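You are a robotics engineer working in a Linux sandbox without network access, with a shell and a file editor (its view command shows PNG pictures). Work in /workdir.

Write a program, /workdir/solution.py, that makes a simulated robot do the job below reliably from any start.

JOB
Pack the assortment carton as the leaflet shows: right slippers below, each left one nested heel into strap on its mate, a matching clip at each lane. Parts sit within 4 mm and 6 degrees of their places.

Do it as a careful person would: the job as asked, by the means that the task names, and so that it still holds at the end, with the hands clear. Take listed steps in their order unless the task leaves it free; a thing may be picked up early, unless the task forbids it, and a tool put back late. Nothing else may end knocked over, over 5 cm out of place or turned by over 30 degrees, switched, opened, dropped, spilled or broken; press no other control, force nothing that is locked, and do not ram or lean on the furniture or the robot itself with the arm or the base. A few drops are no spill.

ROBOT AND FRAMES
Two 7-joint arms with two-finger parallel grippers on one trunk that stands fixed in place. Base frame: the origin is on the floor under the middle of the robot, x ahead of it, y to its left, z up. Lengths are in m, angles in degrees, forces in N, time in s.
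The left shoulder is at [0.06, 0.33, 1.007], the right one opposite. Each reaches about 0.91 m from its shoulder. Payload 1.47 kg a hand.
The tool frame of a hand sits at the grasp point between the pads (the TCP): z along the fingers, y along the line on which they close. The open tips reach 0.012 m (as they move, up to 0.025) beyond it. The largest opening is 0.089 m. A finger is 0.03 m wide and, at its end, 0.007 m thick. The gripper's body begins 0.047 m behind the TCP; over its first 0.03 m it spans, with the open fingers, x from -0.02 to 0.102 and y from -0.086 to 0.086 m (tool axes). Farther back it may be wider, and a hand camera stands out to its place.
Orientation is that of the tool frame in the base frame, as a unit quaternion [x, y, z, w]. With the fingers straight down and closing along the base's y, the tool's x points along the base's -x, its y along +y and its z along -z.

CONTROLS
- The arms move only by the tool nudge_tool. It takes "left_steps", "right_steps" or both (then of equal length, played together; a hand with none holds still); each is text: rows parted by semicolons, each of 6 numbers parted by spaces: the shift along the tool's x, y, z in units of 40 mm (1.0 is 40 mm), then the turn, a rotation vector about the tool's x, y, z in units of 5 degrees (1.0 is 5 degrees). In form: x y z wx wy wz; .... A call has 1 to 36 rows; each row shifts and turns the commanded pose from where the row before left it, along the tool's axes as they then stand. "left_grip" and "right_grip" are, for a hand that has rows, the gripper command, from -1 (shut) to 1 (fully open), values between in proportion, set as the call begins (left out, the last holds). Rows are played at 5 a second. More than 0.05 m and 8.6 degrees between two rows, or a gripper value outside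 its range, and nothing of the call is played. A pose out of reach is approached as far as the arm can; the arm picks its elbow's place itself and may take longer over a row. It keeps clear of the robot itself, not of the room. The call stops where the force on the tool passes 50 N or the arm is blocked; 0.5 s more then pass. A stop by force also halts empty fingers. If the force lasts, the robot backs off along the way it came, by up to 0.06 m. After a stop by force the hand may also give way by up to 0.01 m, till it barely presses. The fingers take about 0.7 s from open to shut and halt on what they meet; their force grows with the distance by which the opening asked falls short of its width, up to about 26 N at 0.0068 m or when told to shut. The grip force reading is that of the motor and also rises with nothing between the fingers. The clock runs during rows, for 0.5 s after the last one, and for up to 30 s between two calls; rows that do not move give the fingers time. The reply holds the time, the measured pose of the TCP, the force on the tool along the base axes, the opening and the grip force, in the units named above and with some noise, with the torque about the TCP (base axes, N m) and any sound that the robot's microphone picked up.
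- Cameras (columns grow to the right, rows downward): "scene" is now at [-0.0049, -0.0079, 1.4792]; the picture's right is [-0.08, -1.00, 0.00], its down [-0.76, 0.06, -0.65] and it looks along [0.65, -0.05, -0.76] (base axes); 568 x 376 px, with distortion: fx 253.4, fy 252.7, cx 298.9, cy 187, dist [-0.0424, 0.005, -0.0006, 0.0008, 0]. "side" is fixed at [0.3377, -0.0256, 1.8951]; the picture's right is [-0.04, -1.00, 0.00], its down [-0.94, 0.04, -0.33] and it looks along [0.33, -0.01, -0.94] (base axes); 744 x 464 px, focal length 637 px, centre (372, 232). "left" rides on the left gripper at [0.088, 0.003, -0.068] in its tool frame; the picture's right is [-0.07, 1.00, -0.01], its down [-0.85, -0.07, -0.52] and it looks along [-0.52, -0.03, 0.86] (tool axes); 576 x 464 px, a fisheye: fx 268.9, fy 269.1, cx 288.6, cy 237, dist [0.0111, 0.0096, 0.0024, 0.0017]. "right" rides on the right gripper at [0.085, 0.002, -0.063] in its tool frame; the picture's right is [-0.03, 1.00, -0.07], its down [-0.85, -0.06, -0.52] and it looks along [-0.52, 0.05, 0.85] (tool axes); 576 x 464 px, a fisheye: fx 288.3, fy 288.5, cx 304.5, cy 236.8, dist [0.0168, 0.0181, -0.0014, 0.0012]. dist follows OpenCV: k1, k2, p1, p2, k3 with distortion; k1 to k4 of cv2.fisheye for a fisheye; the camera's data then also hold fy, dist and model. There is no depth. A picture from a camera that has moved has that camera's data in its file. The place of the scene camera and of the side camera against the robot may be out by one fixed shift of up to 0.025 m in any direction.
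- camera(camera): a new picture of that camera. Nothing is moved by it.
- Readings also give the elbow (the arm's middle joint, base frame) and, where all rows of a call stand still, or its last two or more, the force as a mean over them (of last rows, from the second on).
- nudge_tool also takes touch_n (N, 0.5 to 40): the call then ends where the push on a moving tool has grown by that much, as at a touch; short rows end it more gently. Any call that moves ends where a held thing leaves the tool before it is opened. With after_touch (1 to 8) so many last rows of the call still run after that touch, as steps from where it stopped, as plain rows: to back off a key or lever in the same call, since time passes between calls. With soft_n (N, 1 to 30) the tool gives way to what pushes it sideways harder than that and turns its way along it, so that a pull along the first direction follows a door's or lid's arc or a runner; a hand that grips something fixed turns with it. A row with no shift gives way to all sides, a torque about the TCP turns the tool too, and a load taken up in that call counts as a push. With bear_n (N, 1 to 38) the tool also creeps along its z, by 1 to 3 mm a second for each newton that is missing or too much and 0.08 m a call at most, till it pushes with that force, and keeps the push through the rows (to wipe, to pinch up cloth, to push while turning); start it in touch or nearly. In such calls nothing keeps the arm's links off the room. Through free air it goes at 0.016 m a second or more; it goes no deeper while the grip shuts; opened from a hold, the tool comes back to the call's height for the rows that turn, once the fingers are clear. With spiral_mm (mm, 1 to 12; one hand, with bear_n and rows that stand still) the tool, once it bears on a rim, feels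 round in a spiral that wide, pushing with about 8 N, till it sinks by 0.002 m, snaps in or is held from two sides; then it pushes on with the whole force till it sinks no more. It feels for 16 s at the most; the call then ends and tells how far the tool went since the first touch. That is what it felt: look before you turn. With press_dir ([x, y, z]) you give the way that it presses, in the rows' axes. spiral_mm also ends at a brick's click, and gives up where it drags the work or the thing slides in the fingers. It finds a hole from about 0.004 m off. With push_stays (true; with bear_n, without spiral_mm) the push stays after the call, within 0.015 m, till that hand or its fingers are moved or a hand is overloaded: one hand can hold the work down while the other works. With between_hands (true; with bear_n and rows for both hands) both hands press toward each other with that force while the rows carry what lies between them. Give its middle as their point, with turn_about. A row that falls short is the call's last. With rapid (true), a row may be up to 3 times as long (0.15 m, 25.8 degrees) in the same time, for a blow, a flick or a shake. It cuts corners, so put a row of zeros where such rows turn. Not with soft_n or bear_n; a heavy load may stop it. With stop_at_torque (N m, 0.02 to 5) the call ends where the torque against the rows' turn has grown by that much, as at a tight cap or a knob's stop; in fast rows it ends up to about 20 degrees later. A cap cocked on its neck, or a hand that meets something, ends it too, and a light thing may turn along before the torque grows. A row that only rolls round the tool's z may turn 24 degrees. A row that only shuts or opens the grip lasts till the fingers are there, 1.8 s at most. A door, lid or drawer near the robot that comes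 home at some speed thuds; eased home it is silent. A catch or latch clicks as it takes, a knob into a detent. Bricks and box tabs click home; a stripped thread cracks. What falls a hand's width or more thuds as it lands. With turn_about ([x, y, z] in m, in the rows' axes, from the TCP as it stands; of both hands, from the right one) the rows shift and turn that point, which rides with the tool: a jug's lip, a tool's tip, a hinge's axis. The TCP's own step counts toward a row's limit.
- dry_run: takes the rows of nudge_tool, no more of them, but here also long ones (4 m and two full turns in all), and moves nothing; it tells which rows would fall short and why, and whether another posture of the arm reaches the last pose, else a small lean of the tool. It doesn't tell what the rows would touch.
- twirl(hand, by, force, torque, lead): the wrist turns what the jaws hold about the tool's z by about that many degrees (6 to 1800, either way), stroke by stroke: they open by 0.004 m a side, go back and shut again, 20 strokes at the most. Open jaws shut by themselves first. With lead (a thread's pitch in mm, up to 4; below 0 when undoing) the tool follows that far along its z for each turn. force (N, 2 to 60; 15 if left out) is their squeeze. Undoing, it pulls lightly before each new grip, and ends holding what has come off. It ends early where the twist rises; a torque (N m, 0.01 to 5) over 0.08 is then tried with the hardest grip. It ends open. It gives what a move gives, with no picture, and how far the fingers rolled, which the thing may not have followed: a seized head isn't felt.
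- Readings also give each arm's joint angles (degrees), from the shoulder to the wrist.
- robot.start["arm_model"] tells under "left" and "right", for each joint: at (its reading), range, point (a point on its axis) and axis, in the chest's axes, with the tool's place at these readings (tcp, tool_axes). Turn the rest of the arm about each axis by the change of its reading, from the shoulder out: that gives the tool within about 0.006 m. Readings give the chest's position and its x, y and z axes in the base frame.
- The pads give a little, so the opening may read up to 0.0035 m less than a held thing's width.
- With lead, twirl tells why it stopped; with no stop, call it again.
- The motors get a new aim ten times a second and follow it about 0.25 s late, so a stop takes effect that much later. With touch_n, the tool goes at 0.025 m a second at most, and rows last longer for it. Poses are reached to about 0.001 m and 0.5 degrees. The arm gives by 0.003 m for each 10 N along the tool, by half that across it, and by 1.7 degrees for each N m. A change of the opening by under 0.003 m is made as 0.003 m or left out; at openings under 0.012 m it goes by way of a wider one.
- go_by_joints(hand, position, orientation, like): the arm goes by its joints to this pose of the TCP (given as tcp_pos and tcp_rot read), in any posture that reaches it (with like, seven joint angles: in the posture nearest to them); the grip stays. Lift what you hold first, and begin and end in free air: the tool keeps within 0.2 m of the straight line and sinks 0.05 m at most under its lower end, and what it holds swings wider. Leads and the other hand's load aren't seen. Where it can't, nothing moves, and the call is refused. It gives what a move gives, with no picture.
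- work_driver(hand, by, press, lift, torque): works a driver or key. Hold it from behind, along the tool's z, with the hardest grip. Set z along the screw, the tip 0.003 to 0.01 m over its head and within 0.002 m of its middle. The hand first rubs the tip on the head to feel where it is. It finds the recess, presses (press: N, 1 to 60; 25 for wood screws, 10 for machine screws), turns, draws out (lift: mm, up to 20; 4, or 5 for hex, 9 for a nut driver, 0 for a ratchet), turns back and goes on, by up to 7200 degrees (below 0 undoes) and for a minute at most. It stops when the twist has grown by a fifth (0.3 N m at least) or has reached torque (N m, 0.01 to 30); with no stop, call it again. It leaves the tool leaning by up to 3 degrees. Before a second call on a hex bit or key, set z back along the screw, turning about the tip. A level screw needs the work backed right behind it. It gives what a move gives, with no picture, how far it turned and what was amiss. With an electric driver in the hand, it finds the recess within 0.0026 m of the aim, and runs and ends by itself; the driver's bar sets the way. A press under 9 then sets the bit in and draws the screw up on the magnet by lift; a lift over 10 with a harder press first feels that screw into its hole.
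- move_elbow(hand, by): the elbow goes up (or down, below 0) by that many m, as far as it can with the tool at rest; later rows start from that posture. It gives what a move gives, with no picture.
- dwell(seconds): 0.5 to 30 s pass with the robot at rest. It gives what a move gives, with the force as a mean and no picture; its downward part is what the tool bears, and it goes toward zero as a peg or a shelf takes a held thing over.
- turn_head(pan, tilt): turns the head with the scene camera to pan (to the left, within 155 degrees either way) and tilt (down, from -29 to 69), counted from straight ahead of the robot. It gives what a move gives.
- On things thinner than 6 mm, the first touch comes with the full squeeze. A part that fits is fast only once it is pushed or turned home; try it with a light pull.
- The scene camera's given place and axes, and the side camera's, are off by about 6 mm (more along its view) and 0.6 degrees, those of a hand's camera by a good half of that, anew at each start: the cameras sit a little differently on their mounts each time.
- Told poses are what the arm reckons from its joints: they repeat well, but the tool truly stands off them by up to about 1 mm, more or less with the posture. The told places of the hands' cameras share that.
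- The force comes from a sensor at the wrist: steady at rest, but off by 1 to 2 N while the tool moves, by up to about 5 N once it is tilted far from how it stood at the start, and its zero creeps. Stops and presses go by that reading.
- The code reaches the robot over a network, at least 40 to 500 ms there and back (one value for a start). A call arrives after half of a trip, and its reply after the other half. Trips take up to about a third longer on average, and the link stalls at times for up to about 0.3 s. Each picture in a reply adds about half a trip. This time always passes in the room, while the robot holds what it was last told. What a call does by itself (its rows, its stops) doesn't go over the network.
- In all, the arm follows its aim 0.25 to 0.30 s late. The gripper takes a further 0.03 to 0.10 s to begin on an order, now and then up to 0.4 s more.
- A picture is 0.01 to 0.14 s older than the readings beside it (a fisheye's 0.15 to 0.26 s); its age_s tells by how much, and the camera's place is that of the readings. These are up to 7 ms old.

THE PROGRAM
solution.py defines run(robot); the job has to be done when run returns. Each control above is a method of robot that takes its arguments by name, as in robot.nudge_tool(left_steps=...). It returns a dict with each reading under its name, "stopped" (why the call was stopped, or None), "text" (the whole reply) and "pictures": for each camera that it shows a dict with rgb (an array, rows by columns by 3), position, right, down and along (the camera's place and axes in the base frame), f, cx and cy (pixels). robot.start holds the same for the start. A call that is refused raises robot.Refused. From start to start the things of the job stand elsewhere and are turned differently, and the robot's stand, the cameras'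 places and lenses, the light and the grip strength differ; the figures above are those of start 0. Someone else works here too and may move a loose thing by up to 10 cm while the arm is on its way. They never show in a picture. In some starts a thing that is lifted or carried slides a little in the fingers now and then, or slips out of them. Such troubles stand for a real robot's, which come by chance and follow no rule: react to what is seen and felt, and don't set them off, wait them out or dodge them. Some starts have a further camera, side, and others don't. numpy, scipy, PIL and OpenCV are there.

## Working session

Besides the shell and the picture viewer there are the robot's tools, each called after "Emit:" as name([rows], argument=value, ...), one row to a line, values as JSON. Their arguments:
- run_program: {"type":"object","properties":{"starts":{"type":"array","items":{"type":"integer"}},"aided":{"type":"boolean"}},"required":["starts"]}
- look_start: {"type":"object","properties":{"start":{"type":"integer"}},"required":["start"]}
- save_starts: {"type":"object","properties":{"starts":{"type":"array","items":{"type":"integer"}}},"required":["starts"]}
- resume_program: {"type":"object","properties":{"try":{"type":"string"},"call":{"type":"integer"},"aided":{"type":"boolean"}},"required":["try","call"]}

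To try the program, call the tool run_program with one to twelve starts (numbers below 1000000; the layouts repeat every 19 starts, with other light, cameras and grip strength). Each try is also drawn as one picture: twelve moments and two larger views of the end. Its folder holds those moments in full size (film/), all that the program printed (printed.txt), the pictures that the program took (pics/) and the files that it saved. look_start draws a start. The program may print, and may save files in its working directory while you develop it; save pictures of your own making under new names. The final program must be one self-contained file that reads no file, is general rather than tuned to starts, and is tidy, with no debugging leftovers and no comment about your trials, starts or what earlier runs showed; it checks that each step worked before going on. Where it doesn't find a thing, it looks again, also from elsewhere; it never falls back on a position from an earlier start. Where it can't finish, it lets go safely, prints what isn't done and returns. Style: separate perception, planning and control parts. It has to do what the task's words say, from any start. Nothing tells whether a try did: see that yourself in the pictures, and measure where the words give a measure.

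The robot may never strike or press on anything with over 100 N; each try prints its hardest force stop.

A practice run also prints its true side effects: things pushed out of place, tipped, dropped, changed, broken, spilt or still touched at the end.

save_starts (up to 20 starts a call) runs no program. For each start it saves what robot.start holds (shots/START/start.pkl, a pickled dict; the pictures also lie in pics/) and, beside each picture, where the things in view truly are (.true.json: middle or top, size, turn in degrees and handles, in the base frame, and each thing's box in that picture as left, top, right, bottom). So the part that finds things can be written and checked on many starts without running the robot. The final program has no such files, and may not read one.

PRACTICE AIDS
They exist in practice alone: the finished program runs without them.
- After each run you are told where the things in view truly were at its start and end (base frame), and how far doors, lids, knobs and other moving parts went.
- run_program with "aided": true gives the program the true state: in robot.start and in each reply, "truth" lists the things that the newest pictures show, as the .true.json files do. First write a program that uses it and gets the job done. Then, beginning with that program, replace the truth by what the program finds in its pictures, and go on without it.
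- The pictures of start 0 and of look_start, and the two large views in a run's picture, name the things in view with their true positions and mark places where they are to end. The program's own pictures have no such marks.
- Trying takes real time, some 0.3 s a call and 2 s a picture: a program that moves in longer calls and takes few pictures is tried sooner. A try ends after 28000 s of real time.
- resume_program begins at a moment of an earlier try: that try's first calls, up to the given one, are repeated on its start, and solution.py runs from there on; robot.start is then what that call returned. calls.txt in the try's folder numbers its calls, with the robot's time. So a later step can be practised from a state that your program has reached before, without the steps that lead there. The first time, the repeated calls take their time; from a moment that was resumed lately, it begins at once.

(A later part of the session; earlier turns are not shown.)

Emit:
run_program(starts=[19,135,136,137,138,139,140,141,142,143,144,145], aided=true)

```text
start 19: the program ran to its end; ended at 1089 s after 548 calls; force stops 0; side effects: none; picture: runs/033_start19/film.png
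truly, at the start (base frame, m): slotted end piece middle [0.682, -0.245, 0.759], turned -1.0 degrees; slotted end piece middle [0.679, -0.291, 0.759], turned 3.0 degrees; card divider middle [0.717, 0.208, 0.77], turned 170.0 degrees; card divider middle [0.712, 0.182, 0.77], turned 170.0 degrees; card divider middle [0.707, 0.156, 0.77], turned 170.0 degrees; small pink right-foot slipper middle [0.841, 0.352, 0.759], turned 7.0 degrees; small pink left-foot slipper middle [0.743, 0.322, 0.759], turned 169.0 degrees; pink size clip middle [0.712, -0.343, 0.749], turned 15.0 degrees; small green right-foot slipper middle [0.831, -0.468, 0.759], turned 14.0 degrees; small green left-foot slipper middle [0.665, 0.34, 0.759], turned -1.0 degrees; green size clip middle [0.519, -0.34, 0.749], turned -4.0 degrees; small blue right-foot slipper middle [0.723, -0.505, 0.759], turned 178.0 degrees; small blue left-foot slipper middle [0.567, 0.353, 0.759], turned -17.0 degrees; blue size clip middle [0.767, -0.336, 0.749], turned 2.0 degrees; small white right-foot slipper middle [0.633, -0.444, 0.759], turned -12.0 degrees; small white left-foot slipper middle [0.538, -0.449, 0.759], turned -23.0 degrees
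truly, at the end (base frame, m): slotted end piece middle [0.818, -0.051, 0.763], turned -92.0 degrees; slotted end piece middle [0.559, -0.044, 0.763], turned 88.0 degrees; card divider middle [0.691, 0.026, 0.769], turned 179.0 degrees; card divider middle [0.689, -0.048, 0.769], turned 178.0 degrees; card divider middle [0.687, -0.121, 0.769], turned 179.0 degrees; small pink right-foot slipper middle [0.722, 0.061, 0.763], turned -92.0 degrees; small pink left-foot slipper middle [0.661, 0.063, 0.78], turned 89.0 degrees; pink size clip middle [0.553, 0.066, 0.801], turned 89.0 degrees; small green right-foot slipper middle [0.719, -0.011, 0.763], turned -89.0 degrees; small green left-foot slipper middle [0.657, -0.011, 0.78], turned 89.0 degrees; green size clip middle [0.551, -0.007, 0.801], turned 89.0 degrees; small blue right-foot slipper middle [0.72, -0.086, 0.763], turned -90.0 degrees; small blue left-foot slipper middle [0.657, -0.083, 0.78], turned 88.0 degrees; blue size clip middle [0.549, -0.08, 0.801], turned 89.0 degrees; small white right-foot slipper middle [0.718, -0.159, 0.763], turned -90.0 degrees; small white left-foot slipper middle [0.654, -0.158, 0.78], turned 87.0 degrees
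The carton is packed.

start 135: the program ran to its end; ended at 1324 s after 606 calls; force stops 0; side effects: none; picture: runs/033_start135/film.png
truly, at the start (base frame, m): slotted end piece middle [0.664, -0.294, 0.763], turned -6.0 degrees; slotted end piece middle [0.669, -0.353, 0.763], turned -6.0 degrees; card divider middle [0.734, 0.141, 0.774], turned 172.0 degrees; card divider middle [0.73, 0.114, 0.774], turned 172.0 degrees; card divider middle [0.711, 0.069, 0.769], turned 175.0 degrees; small pink right-foot slipper middle [0.507, -0.512, 0.763], turned -17.0 degrees; small pink left-foot slipper middle [0.774, 0.267, 0.763], turned -178.0 degrees; pink size clip middle [0.769, -0.398, 0.752], turned 11.0 degrees; small green right-foot slipper middle [0.706, -0.503, 0.763], turned 173.0 degrees; small green left-foot slipper middle [0.585, 0.276, 0.763], turned -14.0 degrees; green size clip middle [0.567, -0.396, 0.752], turned -20.0 degrees; small blue right-foot slipper middle [0.599, -0.505, 0.763], turned -179.0 degrees; small blue left-foot slipper middle [0.684, 0.285, 0.763], turned 171.0 degrees; blue size clip middle [0.619, -0.402, 0.752], turned -174.0 degrees; small white right-foot slipper middle [0.925, -0.391, 0.763], turned -33.0 degrees; small white left-foot slipper middle [0.88, 0.245, 0.763], turned 13.0 degrees
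truly, at the end (base frame, m): slotted end piece middle [0.827, -0.123, 0.767], turned -96.0 degrees; slotted end piece middle [0.562, -0.095, 0.767], turned 84.0 degrees; card divider middle [0.703, -0.035, 0.773], turned 174.0 degrees; card divider middle [0.694, -0.11, 0.773], turned 174.0 degrees; card divider middle [0.687, -0.185, 0.773], turned 174.0 degrees; small pink right-foot slipper middle [0.739, 0.0, 0.767], turned -95.0 degrees; small pink left-foot slipper middle [0.673, 0.005, 0.785], turned 84.0 degrees; pink size clip middle [0.564, 0.017, 0.806], turned 84.0 degrees; small green right-foot slipper middle [0.731, -0.076, 0.767], turned -96.0 degrees; small green left-foot slipper middle [0.665, -0.067, 0.785], turned 83.0 degrees; green size clip middle [0.556, -0.057, 0.806], turned 84.0 degrees; small blue right-foot slipper middle [0.723, -0.152, 0.767], turned -95.0 degrees; small blue left-foot slipper middle [0.658, -0.145, 0.785], turned 82.0 degrees; blue size clip middle [0.548, -0.133, 0.806], turned -96.0 degrees; small white right-foot slipper middle [0.718, -0.226, 0.767], turned -95.0 degrees; small white left-foot slipper middle [0.649, -0.22, 0.785], turned 82.0 degrees
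The carton is packed.

start 136: the program ran to its end; ended at 1317 s after 581 calls; force stops 0; side effects: none; picture: runs/033_start136/film.png
truly, at the start (base frame, m): slotted end piece middle [0.708, -0.299, 0.771], turned -7.0 degrees; slotted end piece middle [0.639, -0.34, 0.771], turned -2.0 degrees; card divider middle [0.745, 0.164, 0.781], turned -173.0 degrees; card divider middle [0.748, 0.138, 0.781], turned -173.0 degrees; card divider middle [0.751, 0.112, 0.781], turned -173.0 degrees; small pink right-foot slipper middle [0.61, -0.502, 0.771], turned 166.0 degrees; small pink left-foot slipper middle [0.778, 0.31, 0.771], turned 4.0 degrees; pink size clip middle [0.777, -0.41, 0.761], turned -177.0 degrees; small green right-foot slipper middle [0.809, -0.526, 0.771], turned -14.0 degrees; small green left-foot slipper middle [0.692, -0.497, 0.771], turned 167.0 degrees; green size clip middle [0.609, -0.394, 0.761], turned 152.0 degrees; small blue right-foot slipper middle [0.92, 0.28, 0.771], turned -177.0 degrees; small blue left-foot slipper middle [0.703, 0.289, 0.771], turned 4.0 degrees; blue size clip middle [0.691, -0.373, 0.761], turned -178.0 degrees; small white right-foot slipper middle [0.606, 0.262, 0.771], turned 154.0 degrees; small white left-foot slipper middle [0.511, -0.519, 0.771], turned -19.0 degrees
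truly, at the end (base frame, m): slotted end piece middle [0.813, -0.108, 0.775], turned -96.0 degrees; slotted end piece middle [0.56, -0.081, 0.775], turned 84.0 degrees; card divider middle [0.694, -0.023, 0.78], turned 174.0 degrees; card divider middle [0.686, -0.095, 0.78], turned 174.0 degrees; card divider middle [0.678, -0.166, 0.78], turned 174.0 degrees; small pink right-foot slipper middle [0.73, 0.007, 0.775], turned -96.0 degrees; small pink left-foot slipper middle [0.668, 0.016, 0.791], turned 83.0 degrees; pink size clip middle [0.562, 0.029, 0.812], turned -96.0 degrees; small green right-foot slipper middle [0.721, -0.063, 0.775], turned -95.0 degrees; small green left-foot slipper middle [0.659, -0.056, 0.791], turned 84.0 degrees; green size clip middle [0.554, -0.045, 0.812], turned -96.0 degrees; small blue right-foot slipper middle [0.713, -0.136, 0.775], turned -95.0 degrees; small blue left-foot slipper middle [0.65, -0.129, 0.791], turned 82.0 degrees; blue size clip middle [0.547, -0.117, 0.812], turned -96.0 degrees; small white right-foot slipper middle [0.704, -0.208, 0.775], turned -95.0 degrees; small white left-foot slipper middle [0.645, -0.201, 0.791], turned 84.0 degrees
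The carton is packed.

start 137: the program ran to its end; ended at 1253 s after 567 calls; force stops 0; side effects: none; picture: runs/033_start137/film.png
truly, at the start (base frame, m): slotted end piece middle [0.666, -0.21, 0.768], turned 0.0 degrees; slotted end piece middle [0.658, -0.27, 0.768], turned 0.0 degrees; card divider middle [0.711, 0.243, 0.778], turned -166.0 degrees; card divider middle [0.718, 0.218, 0.778], turned -166.0 degrees; card divider middle [0.724, 0.192, 0.778], turned -166.0 degrees; small pink right-foot slipper middle [0.75, 0.373, 0.768], turned 166.0 degrees; small pink left-foot slipper middle [0.557, 0.359, 0.768], turned 12.0 degrees; pink size clip middle [0.553, -0.309, 0.757], turned 2.0 degrees; small green right-foot slipper middle [0.894, -0.395, 0.768], turned 25.0 degrees; small green left-foot slipper middle [0.766, -0.438, 0.768], turned -21.0 degrees; green size clip middle [0.648, -0.324, 0.757], turned 6.0 degrees; small blue right-foot slipper middle [0.929, 0.38, 0.768], turned 170.0 degrees; small blue left-foot slipper middle [0.556, -0.463, 0.768], turned 6.0 degrees; blue size clip middle [0.79, -0.336, 0.757], turned 29.0 degrees; small white right-foot slipper middle [0.655, -0.441, 0.768], turned 6.0 degrees; small white left-foot slipper middle [0.643, 0.372, 0.768], turned -14.0 degrees
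truly, at the end (base frame, m): slotted end piece middle [0.823, -0.028, 0.772], turned -90.0 degrees; slotted end piece middle [0.567, -0.028, 0.772], turned 90.0 degrees; card divider middle [0.696, 0.044, 0.777], turned 180.0 degrees; card divider middle [0.695, -0.028, 0.777], turned 180.0 degrees; card divider middle [0.696, -0.1, 0.777], turned 180.0 degrees; small pink right-foot slipper middle [0.724, 0.079, 0.772], turned -89.0 degrees; small pink left-foot slipper middle [0.662, 0.081, 0.788], turned 89.0 degrees; pink size clip middle [0.558, 0.08, 0.809], turned 90.0 degrees; small green right-foot slipper middle [0.726, 0.007, 0.772], turned -90.0 degrees; small green left-foot slipper middle [0.665, 0.008, 0.788], turned 88.0 degrees; green size clip middle [0.558, 0.007, 0.809], turned 90.0 degrees; small blue right-foot slipper middle [0.727, -0.067, 0.772], turned -89.0 degrees; small blue left-foot slipper middle [0.663, -0.064, 0.788], turned 88.0 degrees; blue size clip middle [0.558, -0.065, 0.809], turned 90.0 degrees; small white right-foot slipper middle [0.727, -0.137, 0.772], turned -89.0 degrees; small white left-foot slipper middle [0.663, -0.137, 0.788], turned 88.0 degrees
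The carton is packed.

start 138: the program ran to its end; ended at 3652 s after 1280 calls; force stops 0; side effects: none; picture: runs/033_start138/film.png
truly, at the start (base frame, m): slotted end piece middle [0.753, -0.174, 0.757], turned 1.0 degrees; slotted end piece middle [0.699, -0.217, 0.757], turned 2.0 degrees; card divider middle [0.639, 0.241, 0.767], turned -175.0 degrees; card divider middle [0.642, 0.214, 0.767], turned -175.0 degrees; card divider middle [0.644, 0.187, 0.767], turned -175.0 degrees; small pink right-foot slipper middle [0.614, 0.391, 0.757], turned -180.0 degrees; small pink left-foot slipper middle [0.701, 0.407, 0.757], turned 172.0 degrees; pink size clip middle [0.715, -0.276, 0.746], turned 33.0 degrees; small green right-foot slipper middle [0.67, -0.429, 0.757], turned -176.0 degrees; small green left-foot slipper middle [0.849, 0.398, 0.757], turned 39.0 degrees; green size clip middle [0.642, -0.296, 0.746], turned 22.0 degrees; small blue right-foot slipper middle [0.894, -0.392, 0.757], turned -10.0 degrees; small blue left-foot slipper middle [0.525, 0.384, 0.757], turned 11.0 degrees; blue size clip middle [0.576, -0.307, 0.746], turned 154.0 degrees; small white right-foot slipper middle [0.566, -0.402, 0.757], turned 8.0 degrees; small white left-foot slipper middle [0.783, -0.391, 0.757], turned -172.0 degrees
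truly, at the end (base frame, m): slotted end piece middle [0.814, 0.011, 0.761], turned -87.0 degrees; slotted end piece middle [0.555, 0.0, 0.761], turned 92.0 degrees; card divider middle [0.682, 0.079, 0.766], turned -178.0 degrees; card divider middle [0.685, 0.006, 0.766], turned -178.0 degrees; card divider middle [0.688, -0.068, 0.766], turned -177.0 degrees; small pink right-foot slipper middle [0.71, 0.116, 0.761], turned -88.0 degrees; small pink left-foot slipper middle [0.649, 0.115, 0.778], turned 92.0 degrees; pink size clip middle [0.54, 0.111, 0.799], turned 92.0 degrees; small green right-foot slipper middle [0.716, 0.043, 0.761], turned -87.0 degrees; small green left-foot slipper middle [0.652, 0.04, 0.778], turned 91.0 degrees; green size clip middle [0.543, 0.036, 0.799], turned 93.0 degrees; small blue right-foot slipper middle [0.72, -0.032, 0.761], turned -86.0 degrees; small blue left-foot slipper middle [0.655, -0.033, 0.778], turned 92.0 degrees; blue size clip middle [0.547, -0.038, 0.799], turned -88.0 degrees; small white right-foot slipper middle [0.721, -0.104, 0.761], turned -87.0 degrees; small white left-foot slipper middle [0.658, -0.107, 0.778], turned 91.0 degrees
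Stopped: the clip of lane 4 could not be brought into its place.
Not in place: clip of lane 4.

start 139: the program ran to its end; ended at 1526 s after 644 calls; force stops 0; side effects: none; picture: runs/033_start139/film.png
truly, at the start (base frame, m): slotted end piece middle [0.702, -0.337, 0.757], turned -12.0 degrees; slotted end piece middle [0.615, -0.368, 0.757], turned -14.0 degrees; card divider middle [0.729, 0.118, 0.767], turned 167.0 degrees; card divider middle [0.723, 0.091, 0.767], turned -13.0 degrees; card divider middle [0.717, 0.065, 0.767], turned 167.0 degrees; small pink right-foot slipper middle [0.601, 0.281, 0.757], turned -23.0 degrees; small pink left-foot slipper middle [0.714, -0.564, 0.757], turned -2.0 degrees; pink size clip middle [0.489, -0.305, 0.746], turned -15.0 degrees; small green right-foot slipper middle [0.808, -0.565, 0.757], turned -31.0 degrees; small green left-foot slipper middle [0.472, -0.55, 0.757], turned 172.0 degrees; green size clip middle [0.598, -0.45, 0.746], turned -19.0 degrees; small blue right-foot slipper middle [0.891, 0.192, 0.757], turned -162.0 degrees; small blue left-foot slipper middle [0.797, 0.231, 0.757], turned -9.0 degrees; blue size clip middle [0.699, -0.425, 0.746], turned -15.0 degrees; small white right-foot slipper middle [0.583, -0.552, 0.757], turned 12.0 degrees; small white left-foot slipper middle [0.701, 0.268, 0.757], turned -1.0 degrees
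truly, at the end (base frame, m): slotted end piece middle [0.806, -0.151, 0.761], turned -99.0 degrees; slotted end piece middle [0.548, -0.108, 0.761], turned 81.0 degrees; card divider middle [0.69, -0.057, 0.766], turned 170.0 degrees; card divider middle [0.676, -0.13, 0.766], turned -9.0 degrees; card divider middle [0.666, -0.203, 0.766], turned 171.0 degrees; small pink right-foot slipper middle [0.727, -0.026, 0.761], turned -97.0 degrees; small pink left-foot slipper middle [0.664, -0.014, 0.778], turned 78.0 degrees; pink size clip middle [0.557, 0.004, 0.799], turned 80.0 degrees; small green right-foot slipper middle [0.714, -0.098, 0.761], turned -99.0 degrees; small green left-foot slipper middle [0.651, -0.086, 0.778], turned 80.0 degrees; green size clip middle [0.545, -0.069, 0.799], turned 81.0 degrees; small blue right-foot slipper middle [0.703, -0.171, 0.761], turned -98.0 degrees; small blue left-foot slipper middle [0.64, -0.159, 0.778], turned 78.0 degrees; blue size clip middle [0.533, -0.144, 0.799], turned 80.0 degrees; small white right-foot slipper middle [0.691, -0.244, 0.761], turned -100.0 degrees; small white left-foot slipper middle [0.627, -0.233, 0.778], turned 79.0 degrees
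The carton is packed.

start 140: the program ran to its end; ended at 2191 s after 684 calls; force stops 0; side effects: none; picture: runs/033_start140/film.png
truly, at the start (base frame, m): slotted end piece middle [0.684, -0.249, 0.759], turned -9.0 degrees; slotted end piece middle [0.649, -0.288, 0.759], turned -6.0 degrees; card divider middle [0.713, 0.207, 0.769], turned 170.0 degrees; card divider middle [0.708, 0.18, 0.769], turned 170.0 degrees; card divider middle [0.704, 0.153, 0.769], turned 170.0 degrees; small pink right-foot slipper middle [0.855, -0.492, 0.759], turned -176.0 degrees; small pink left-foot slipper middle [0.525, -0.489, 0.759], turned 162.0 degrees; pink size clip middle [0.711, -0.377, 0.748], turned 20.0 degrees; small green right-foot slipper middle [0.557, 0.354, 0.759], turned 179.0 degrees; small green left-foot slipper middle [0.722, -0.48, 0.759], turned -6.0 degrees; green size clip middle [0.847, -0.315, 0.748], turned -131.0 degrees; small blue right-foot slipper middle [0.906, 0.341, 0.759], turned -174.0 degrees; small blue left-foot slipper middle [0.763, 0.349, 0.759], turned -24.0 degrees; blue size clip middle [0.516, -0.351, 0.748], turned 165.0 degrees; small white right-foot slipper middle [0.637, -0.463, 0.759], turned -9.0 degrees; small white left-foot slipper middle [0.667, 0.34, 0.759], turned -5.0 degrees
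truly, at the end (base frame, m): slotted end piece middle [0.815, -0.063, 0.763], turned -94.0 degrees; slotted end piece middle [0.55, -0.046, 0.763], turned 86.0 degrees; card divider middle [0.688, 0.02, 0.768], turned 176.0 degrees; card divider middle [0.682, -0.055, 0.768], turned 176.0 degrees; card divider middle [0.678, -0.13, 0.768], turned 176.0 degrees; small pink right-foot slipper middle [0.721, 0.057, 0.763], turned -93.0 degrees; small pink left-foot slipper middle [0.525, -0.489, 0.759], turned 162.0 degrees; pink size clip middle [0.711, -0.377, 0.748], turned 20.0 degrees; small green right-foot slipper middle [0.557, 0.354, 0.759], turned 179.0 degrees; small green left-foot slipper middle [0.722, -0.48, 0.759], turned -6.0 degrees; green size clip middle [0.847, -0.315, 0.748], turned -131.0 degrees; small blue right-foot slipper middle [0.716, -0.019, 0.763], turned -92.0 degrees; small blue left-foot slipper middle [0.763, 0.349, 0.759], turned -24.0 degrees; blue size clip middle [0.516, -0.351, 0.748], turned 165.0 degrees; small white right-foot slipper middle [0.707, -0.17, 0.763], turned -93.0 degrees; small white left-foot slipper middle [0.667, 0.34, 0.759], turned -5.0 degrees
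Stopped: the right slipper of lane 3 could not be brought into its place.
Not in place: right slipper of lane 3, left slipper of lane 1, left slipper of lane 2, left slipper of lane 3, left slipper of lane 4, clip of lane 1, clip of lane 2, clip of lane 3, clip of lane 4.

start 141: the program ran to its end; ended at 1596 s after 683 calls; force stops 0; side effects: none; picture: runs/033_start141/film.png
truly, at the start (base frame, m): slotted end piece middle [0.667, -0.274, 0.755], turned -2.0 degrees; slotted end piece middle [0.682, -0.333, 0.755], turned -10.0 degrees; card divider middle [0.727, 0.168, 0.766], turned -175.0 degrees; card divider middle [0.73, 0.14, 0.766], turned -175.0 degrees; card divider middle [0.732, 0.113, 0.766], turned -175.0 degrees; small pink right-foot slipper middle [0.598, 0.299, 0.755], turned -6.0 degrees; small pink left-foot slipper middle [0.618, -0.502, 0.755], turned -4.0 degrees; pink size clip middle [0.691, -0.368, 0.745], turned -9.0 degrees; small green right-foot slipper middle [0.887, -0.46, 0.755], turned -14.0 degrees; small green left-foot slipper middle [0.676, 0.297, 0.755], turned -6.0 degrees; green size clip middle [0.795, -0.411, 0.745], turned 178.0 degrees; small blue right-foot slipper middle [0.717, -0.504, 0.755], turned -16.0 degrees; small blue left-foot slipper middle [0.781, 0.296, 0.755], turned 172.0 degrees; blue size clip middle [0.561, -0.363, 0.745], turned 129.0 degrees; small white right-foot slipper middle [0.889, 0.27, 0.755], turned 174.0 degrees; small white left-foot slipper middle [0.534, -0.495, 0.755], turned 11.0 degrees
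truly, at the end (base frame, m): slotted end piece middle [0.817, -0.102, 0.759], turned -95.0 degrees; slotted end piece middle [0.553, -0.081, 0.759], turned 85.0 degrees; card divider middle [0.691, -0.017, 0.765], turned 175.0 degrees; card divider middle [0.686, -0.092, 0.765], turned 175.0 degrees; card divider middle [0.679, -0.167, 0.765], turned 175.0 degrees; small pink right-foot slipper middle [0.728, 0.018, 0.759], turned -91.0 degrees; small pink left-foot slipper middle [0.661, 0.024, 0.777], turned 85.0 degrees; pink size clip middle [0.552, 0.033, 0.798], turned 85.0 degrees; small green right-foot slipper middle [0.719, -0.056, 0.759], turned -93.0 degrees; small green left-foot slipper middle [0.656, -0.05, 0.777], turned 85.0 degrees; green size clip middle [0.546, -0.043, 0.798], turned -95.0 degrees; small blue right-foot slipper middle [0.713, -0.133, 0.759], turned -95.0 degrees; small blue left-foot slipper middle [0.649, -0.126, 0.777], turned 85.0 degrees; blue size clip middle [0.54, -0.118, 0.798], turned -95.0 degrees; small white right-foot slipper middle [0.71, -0.207, 0.759], turned -94.0 degrees; small white left-foot slipper middle [0.644, -0.202, 0.777], turned 86.0 degrees
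The carton is packed.

start 142: the program ran to its end; ended at 1126 s after 558 calls; force stops 0; side effects: none; picture: runs/033_start142/film.png
truly, at the start (base frame, m): slotted end piece middle [0.642, -0.237, 0.761], turned -8.0 degrees; slotted end piece middle [0.634, -0.296, 0.761], turned -4.0 degrees; card divider middle [0.758, 0.197, 0.771], turned -176.0 degrees; card divider middle [0.76, 0.171, 0.771], turned -176.0 degrees; card divider middle [0.762, 0.145, 0.771], turned -176.0 degrees; small pink right-foot slipper middle [0.548, -0.484, 0.761], turned 164.0 degrees; small pink left-foot slipper middle [0.738, -0.468, 0.761], turned -13.0 degrees; pink size clip middle [0.634, -0.33, 0.751], turned 172.0 degrees; small green right-foot slipper middle [0.896, -0.336, 0.761], turned 18.0 degrees; small green left-foot slipper middle [0.551, 0.325, 0.761], turned -172.0 degrees; green size clip middle [0.692, -0.354, 0.751], turned 19.0 degrees; small blue right-foot slipper middle [0.722, 0.313, 0.761], turned -10.0 degrees; small blue left-foot slipper middle [0.638, -0.435, 0.761], turned 2.0 degrees; blue size clip middle [0.573, -0.335, 0.751], turned 174.0 degrees; small white right-foot slipper middle [0.86, 0.362, 0.761], turned 4.0 degrees; small white left-foot slipper middle [0.634, 0.316, 0.761], turned 16.0 degrees
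truly, at the end (base frame, m): slotted end piece middle [0.81, -0.048, 0.765], turned -91.0 degrees; slotted end piece middle [0.556, -0.044, 0.765], turned 89.0 degrees; card divider middle [0.684, 0.026, 0.77], turned 179.0 degrees; card divider middle [0.681, -0.046, 0.77], turned 179.0 degrees; card divider middle [0.683, -0.118, 0.77], turned 179.0 degrees; small pink right-foot slipper middle [0.716, 0.061, 0.765], turned -91.0 degrees; small pink left-foot slipper middle [0.654, 0.063, 0.782], turned 89.0 degrees; pink size clip middle [0.548, 0.064, 0.802], turned -91.0 degrees; small green right-foot slipper middle [0.714, -0.01, 0.765], turned -90.0 degrees; small green left-foot slipper middle [0.652, -0.007, 0.782], turned 88.0 degrees; green size clip middle [0.547, -0.008, 0.802], turned 89.0 degrees; small blue right-foot slipper middle [0.712, -0.082, 0.765], turned -91.0 degrees; small blue left-foot slipper middle [0.652, -0.08, 0.782], turned 89.0 degrees; blue size clip middle [0.546, -0.08, 0.802], turned -91.0 degrees; small white right-foot slipper middle [0.711, -0.155, 0.765], turned -90.0 degrees; small white left-foot slipper middle [0.651, -0.153, 0.782], turned 89.0 degrees
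The carton is packed.

start 143: the program ran to its end; ended at 1205 s after 598 calls; force stops 0; side effects: none; picture: runs/033_start143/film.png
truly, at the start (base frame, m): slotted end piece middle [0.682, -0.271, 0.756], turned 3.0 degrees; slotted end piece middle [0.69, -0.313, 0.756], turned -2.0 degrees; card divider middle [0.715, 0.186, 0.767], turned 164.0 degrees; card divider middle [0.708, 0.16, 0.767], turned 164.0 degrees; card divider middle [0.7, 0.135, 0.767], turned 164.0 degrees; small pink right-foot slipper middle [0.601, 0.36, 0.756], turned 1.0 degrees; small pink left-foot slipper middle [0.795, 0.278, 0.756], turned -174.0 degrees; pink size clip middle [0.725, -0.363, 0.746], turned -179.0 degrees; small green right-foot slipper middle [0.911, -0.447, 0.756], turned 0.0 degrees; small green left-foot slipper middle [0.761, -0.473, 0.756], turned 5.0 degrees; green size clip middle [0.668, -0.396, 0.746], turned 24.0 degrees; small blue right-foot slipper middle [0.878, 0.287, 0.756], turned -180.0 degrees; small blue left-foot slipper middle [0.545, -0.516, 0.756], turned 7.0 degrees; blue size clip middle [0.605, -0.363, 0.746], turned -36.0 degrees; small white right-foot slipper middle [0.649, -0.509, 0.756], turned -24.0 degrees; small white left-foot slipper middle [0.674, 0.313, 0.756], turned -16.0 degrees
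truly, at the end (base frame, m): slotted end piece middle [0.832, -0.083, 0.76], turned -94.0 degrees; slotted end piece middle [0.575, -0.065, 0.76], turned 86.0 degrees; card divider middle [0.709, -0.002, 0.766], turned 176.0 degrees; card divider middle [0.703, -0.075, 0.766], turned 176.0 degrees; card divider middle [0.698, -0.147, 0.766], turned 176.0 degrees; small pink right-foot slipper middle [0.743, 0.032, 0.76], turned -94.0 degrees; small pink left-foot slipper middle [0.679, 0.036, 0.777], turned 86.0 degrees; pink size clip middle [0.573, 0.045, 0.798], turned -94.0 degrees; small green right-foot slipper middle [0.738, -0.042, 0.76], turned -91.0 degrees; small green left-foot slipper middle [0.673, -0.037, 0.777], turned 83.0 degrees; green size clip middle [0.568, -0.028, 0.798], turned 86.0 degrees; small blue right-foot slipper middle [0.731, -0.114, 0.76], turned -94.0 degrees; small blue left-foot slipper middle [0.668, -0.108, 0.777], turned 84.0 degrees; blue size clip middle [0.563, -0.101, 0.798], turned 86.0 degrees; small white right-foot slipper middle [0.726, -0.187, 0.76], turned -94.0 degrees; small white left-foot slipper middle [0.664, -0.181, 0.777], turned 85.0 degrees
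The carton is packed.

start 144: the program ran to its end; ended at 1276 s after 588 calls; force stops 0; side effects: none; picture: runs/033_start144/film.png
truly, at the start (base frame, m): slotted end piece middle [0.647, -0.258, 0.755], turned 2.0 degrees; slotted end piece middle [0.628, -0.315, 0.755], turned 8.0 degrees; card divider middle [0.714, 0.197, 0.76], turned -174.0 degrees; card divider middle [0.715, 0.151, 0.765], turned -174.0 degrees; card divider middle [0.731, 0.109, 0.76], turned -172.0 degrees; small pink right-foot slipper middle [0.582, 0.363, 0.755], turned 8.0 degrees; small pink left-foot slipper middle [0.773, -0.46, 0.755], turned -9.0 degrees; pink size clip middle [0.709, -0.402, 0.745], turned -13.0 degrees; small green right-foot slipper middle [0.883, 0.26, 0.755], turned -180.0 degrees; small green left-foot slipper middle [0.515, -0.452, 0.755], turned -8.0 degrees; green size clip middle [0.653, -0.395, 0.745], turned -12.0 degrees; small blue right-foot slipper middle [0.915, -0.463, 0.755], turned -35.0 degrees; small blue left-foot slipper middle [0.77, 0.28, 0.755], turned 172.0 degrees; blue size clip middle [0.838, -0.374, 0.745], turned 15.0 degrees; small white right-foot slipper middle [0.624, -0.497, 0.755], turned -6.0 degrees; small white left-foot slipper middle [0.667, 0.325, 0.755], turned -1.0 degrees
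truly, at the end (base frame, m): slotted end piece middle [0.813, -0.082, 0.758], turned -94.0 degrees; slotted end piece middle [0.562, -0.066, 0.758], turned 86.0 degrees; card divider middle [0.693, -0.002, 0.764], turned 176.0 degrees; card divider middle [0.688, -0.073, 0.764], turned 176.0 degrees; card divider middle [0.684, -0.145, 0.764], turned 176.0 degrees; small pink right-foot slipper middle [0.727, 0.032, 0.758], turned -93.0 degrees; small pink left-foot slipper middle [0.665, 0.035, 0.775], turned 85.0 degrees; pink size clip middle [0.56, 0.044, 0.796], turned 87.0 degrees; small green right-foot slipper middle [0.72, -0.038, 0.758], turned -92.0 degrees; small green left-foot slipper middle [0.658, -0.036, 0.775], turned 87.0 degrees; green size clip middle [0.555, -0.029, 0.796], turned 87.0 degrees; small blue right-foot slipper middle [0.718, -0.113, 0.758], turned -94.0 degrees; small blue left-foot slipper middle [0.655, -0.108, 0.775], turned 86.0 degrees; blue size clip middle [0.55, -0.1, 0.796], turned 87.0 degrees; small white right-foot slipper middle [0.711, -0.182, 0.758], turned -95.0 degrees; small white left-foot slipper middle [0.649, -0.176, 0.775], turned 85.0 degrees
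The carton is packed.

start 145: the program ran to its end; ended at 2701 s after 1195 calls; force stops 0; side effects: none; picture: runs/033_start145/film.png
truly, at the start (base frame, m): slotted end piece middle [0.687, -0.179, 0.766], turned 5.0 degrees; slotted end piece middle [0.727, -0.216, 0.766], turned 1.0 degrees; card divider middle [0.633, 0.277, 0.776], turned -180.0 degrees; card divider middle [0.654, 0.251, 0.776], turned -180.0 degrees; card divider middle [0.654, 0.225, 0.776], turned -180.0 degrees; small pink right-foot slipper middle [0.59, -0.376, 0.766], turned -179.0 degrees; small pink left-foot slipper middle [0.542, 0.436, 0.766], turned -149.0 degrees; pink size clip middle [0.892, -0.185, 0.756], turned -2.0 degrees; small green right-foot slipper middle [0.891, -0.332, 0.766], turned 6.0 degrees; small green left-foot slipper middle [0.834, 0.454, 0.766], turned -165.0 degrees; green size clip middle [0.622, -0.28, 0.756], turned -5.0 degrees; small blue right-foot slipper middle [0.675, -0.378, 0.766], turned -171.0 degrees; small blue left-foot slipper middle [0.774, -0.369, 0.766], turned 3.0 degrees; blue size clip middle [0.731, -0.273, 0.756], turned -25.0 degrees; small white right-foot slipper middle [0.641, 0.41, 0.766], turned 178.0 degrees; small white left-foot slipper middle [0.747, 0.416, 0.766], turned -180.0 degrees
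truly, at the end (base frame, m): slotted end piece middle [0.829, 0.048, 0.77], turned -87.0 degrees; slotted end piece middle [0.574, 0.034, 0.77], turned 93.0 degrees; card divider middle [0.697, 0.113, 0.776], turned -177.0 degrees; card divider middle [0.702, 0.041, 0.776], turned -177.0 degrees; card divider middle [0.706, -0.032, 0.776], turned -177.0 degrees; small pink right-foot slipper middle [0.725, 0.15, 0.77], turned -87.0 degrees; small pink left-foot slipper middle [0.665, 0.147, 0.787], turned 93.0 degrees; pink size clip middle [0.558, 0.141, 0.808], turned 93.0 degrees; small green right-foot slipper middle [0.731, 0.077, 0.77], turned -88.0 degrees; small green left-foot slipper middle [0.669, 0.075, 0.787], turned 93.0 degrees; green size clip middle [0.562, 0.069, 0.808], turned 93.0 degrees; small blue right-foot slipper middle [0.736, 0.004, 0.77], turned -86.0 degrees; small blue left-foot slipper middle [0.673, 0.0, 0.787], turned 91.0 degrees; blue size clip middle [0.566, -0.003, 0.808], turned 93.0 degrees; small white right-foot slipper middle [0.74, -0.067, 0.77], turned -85.0 degrees; small white left-foot slipper middle [0.678, -0.071, 0.787], turned 92.0 degrees
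Not in place: right slipper of lane 1, clip of lane 1.
```

```bash
cd /workdir; ./sm 033 2>&1 | tail -60; wc -l src/*
```

```text
# 19 548|1089 OK 0.65 real 1275s slides 4 |  
# 135 606|1324 OK 0.96 real 1524s slides 1 | 412 L3 part slipped out of fi; 461 L4 part slipped out of fi 
# 136 581|1317 OK 0.79 real 1482s slides 4 | 65 FEP part slipped out of fi; 533 C2 MISS 
# 137 567|1253 OK 0.53 real 1440s slides 3 | 218 R2 fingers did not find p; 490 C1 MISS 
# 138 1280|3652 FAIL 24.75 real 3657s slides 5 | 520 C3 part slipped out of fi; 558 C4 part slipped out of fi; 742 C4 fingers met on their w+ | BAD clip-white d99.0 a99.0 (1)
# 139 644|1526 OK 0.64 real 1741s slides 1 | 440 L3 TEXT+++; 445 L3 slipper met on its way; 446 L3 MISS+ 
# 140 684|2190 FAIL 140.98 real 2427s slides 3 |  | BAD right-green d406.5 a87.5; right-blue d76.1 a1.5; left-pink d563.9 a75.5 (10)
# 141 683|1596 OK 0.64 real 1850s slides 5 | 76 FEP part is not where it s; 180 LD part is not where it s; 499 L3 part is not where it s 
# 142 558|1126 OK 0.65 real 1322s slides 5 |  
# 143 598|1205 OK 0.57 real 1403s slides 1 | 134 RD MISS; 157 LD part is not where it s 
# 144 588|1276 OK 0.86 real 1506s slides 5 | 499 L4 TEXT 
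# 145 1195|2701 FAIL 1.58 real 3136s slides 8 | 174 LD part is not where it s; 232 MD MISS; 734 L4 fingers met on their w | BAD piece d4.6 a0.6; divider d4.4 a0.6; right-blue d4.9 a1.6 (6)
   145 src/10_geometry.py
   207 src/15_shapes.py
    82 src/20_view.py
   175 src/25_fit.py
   428 src/30_find.py
   444 src/40_plan.py
   161 src/60_arm.py
   636 src/70_job.py
  2278 total
```

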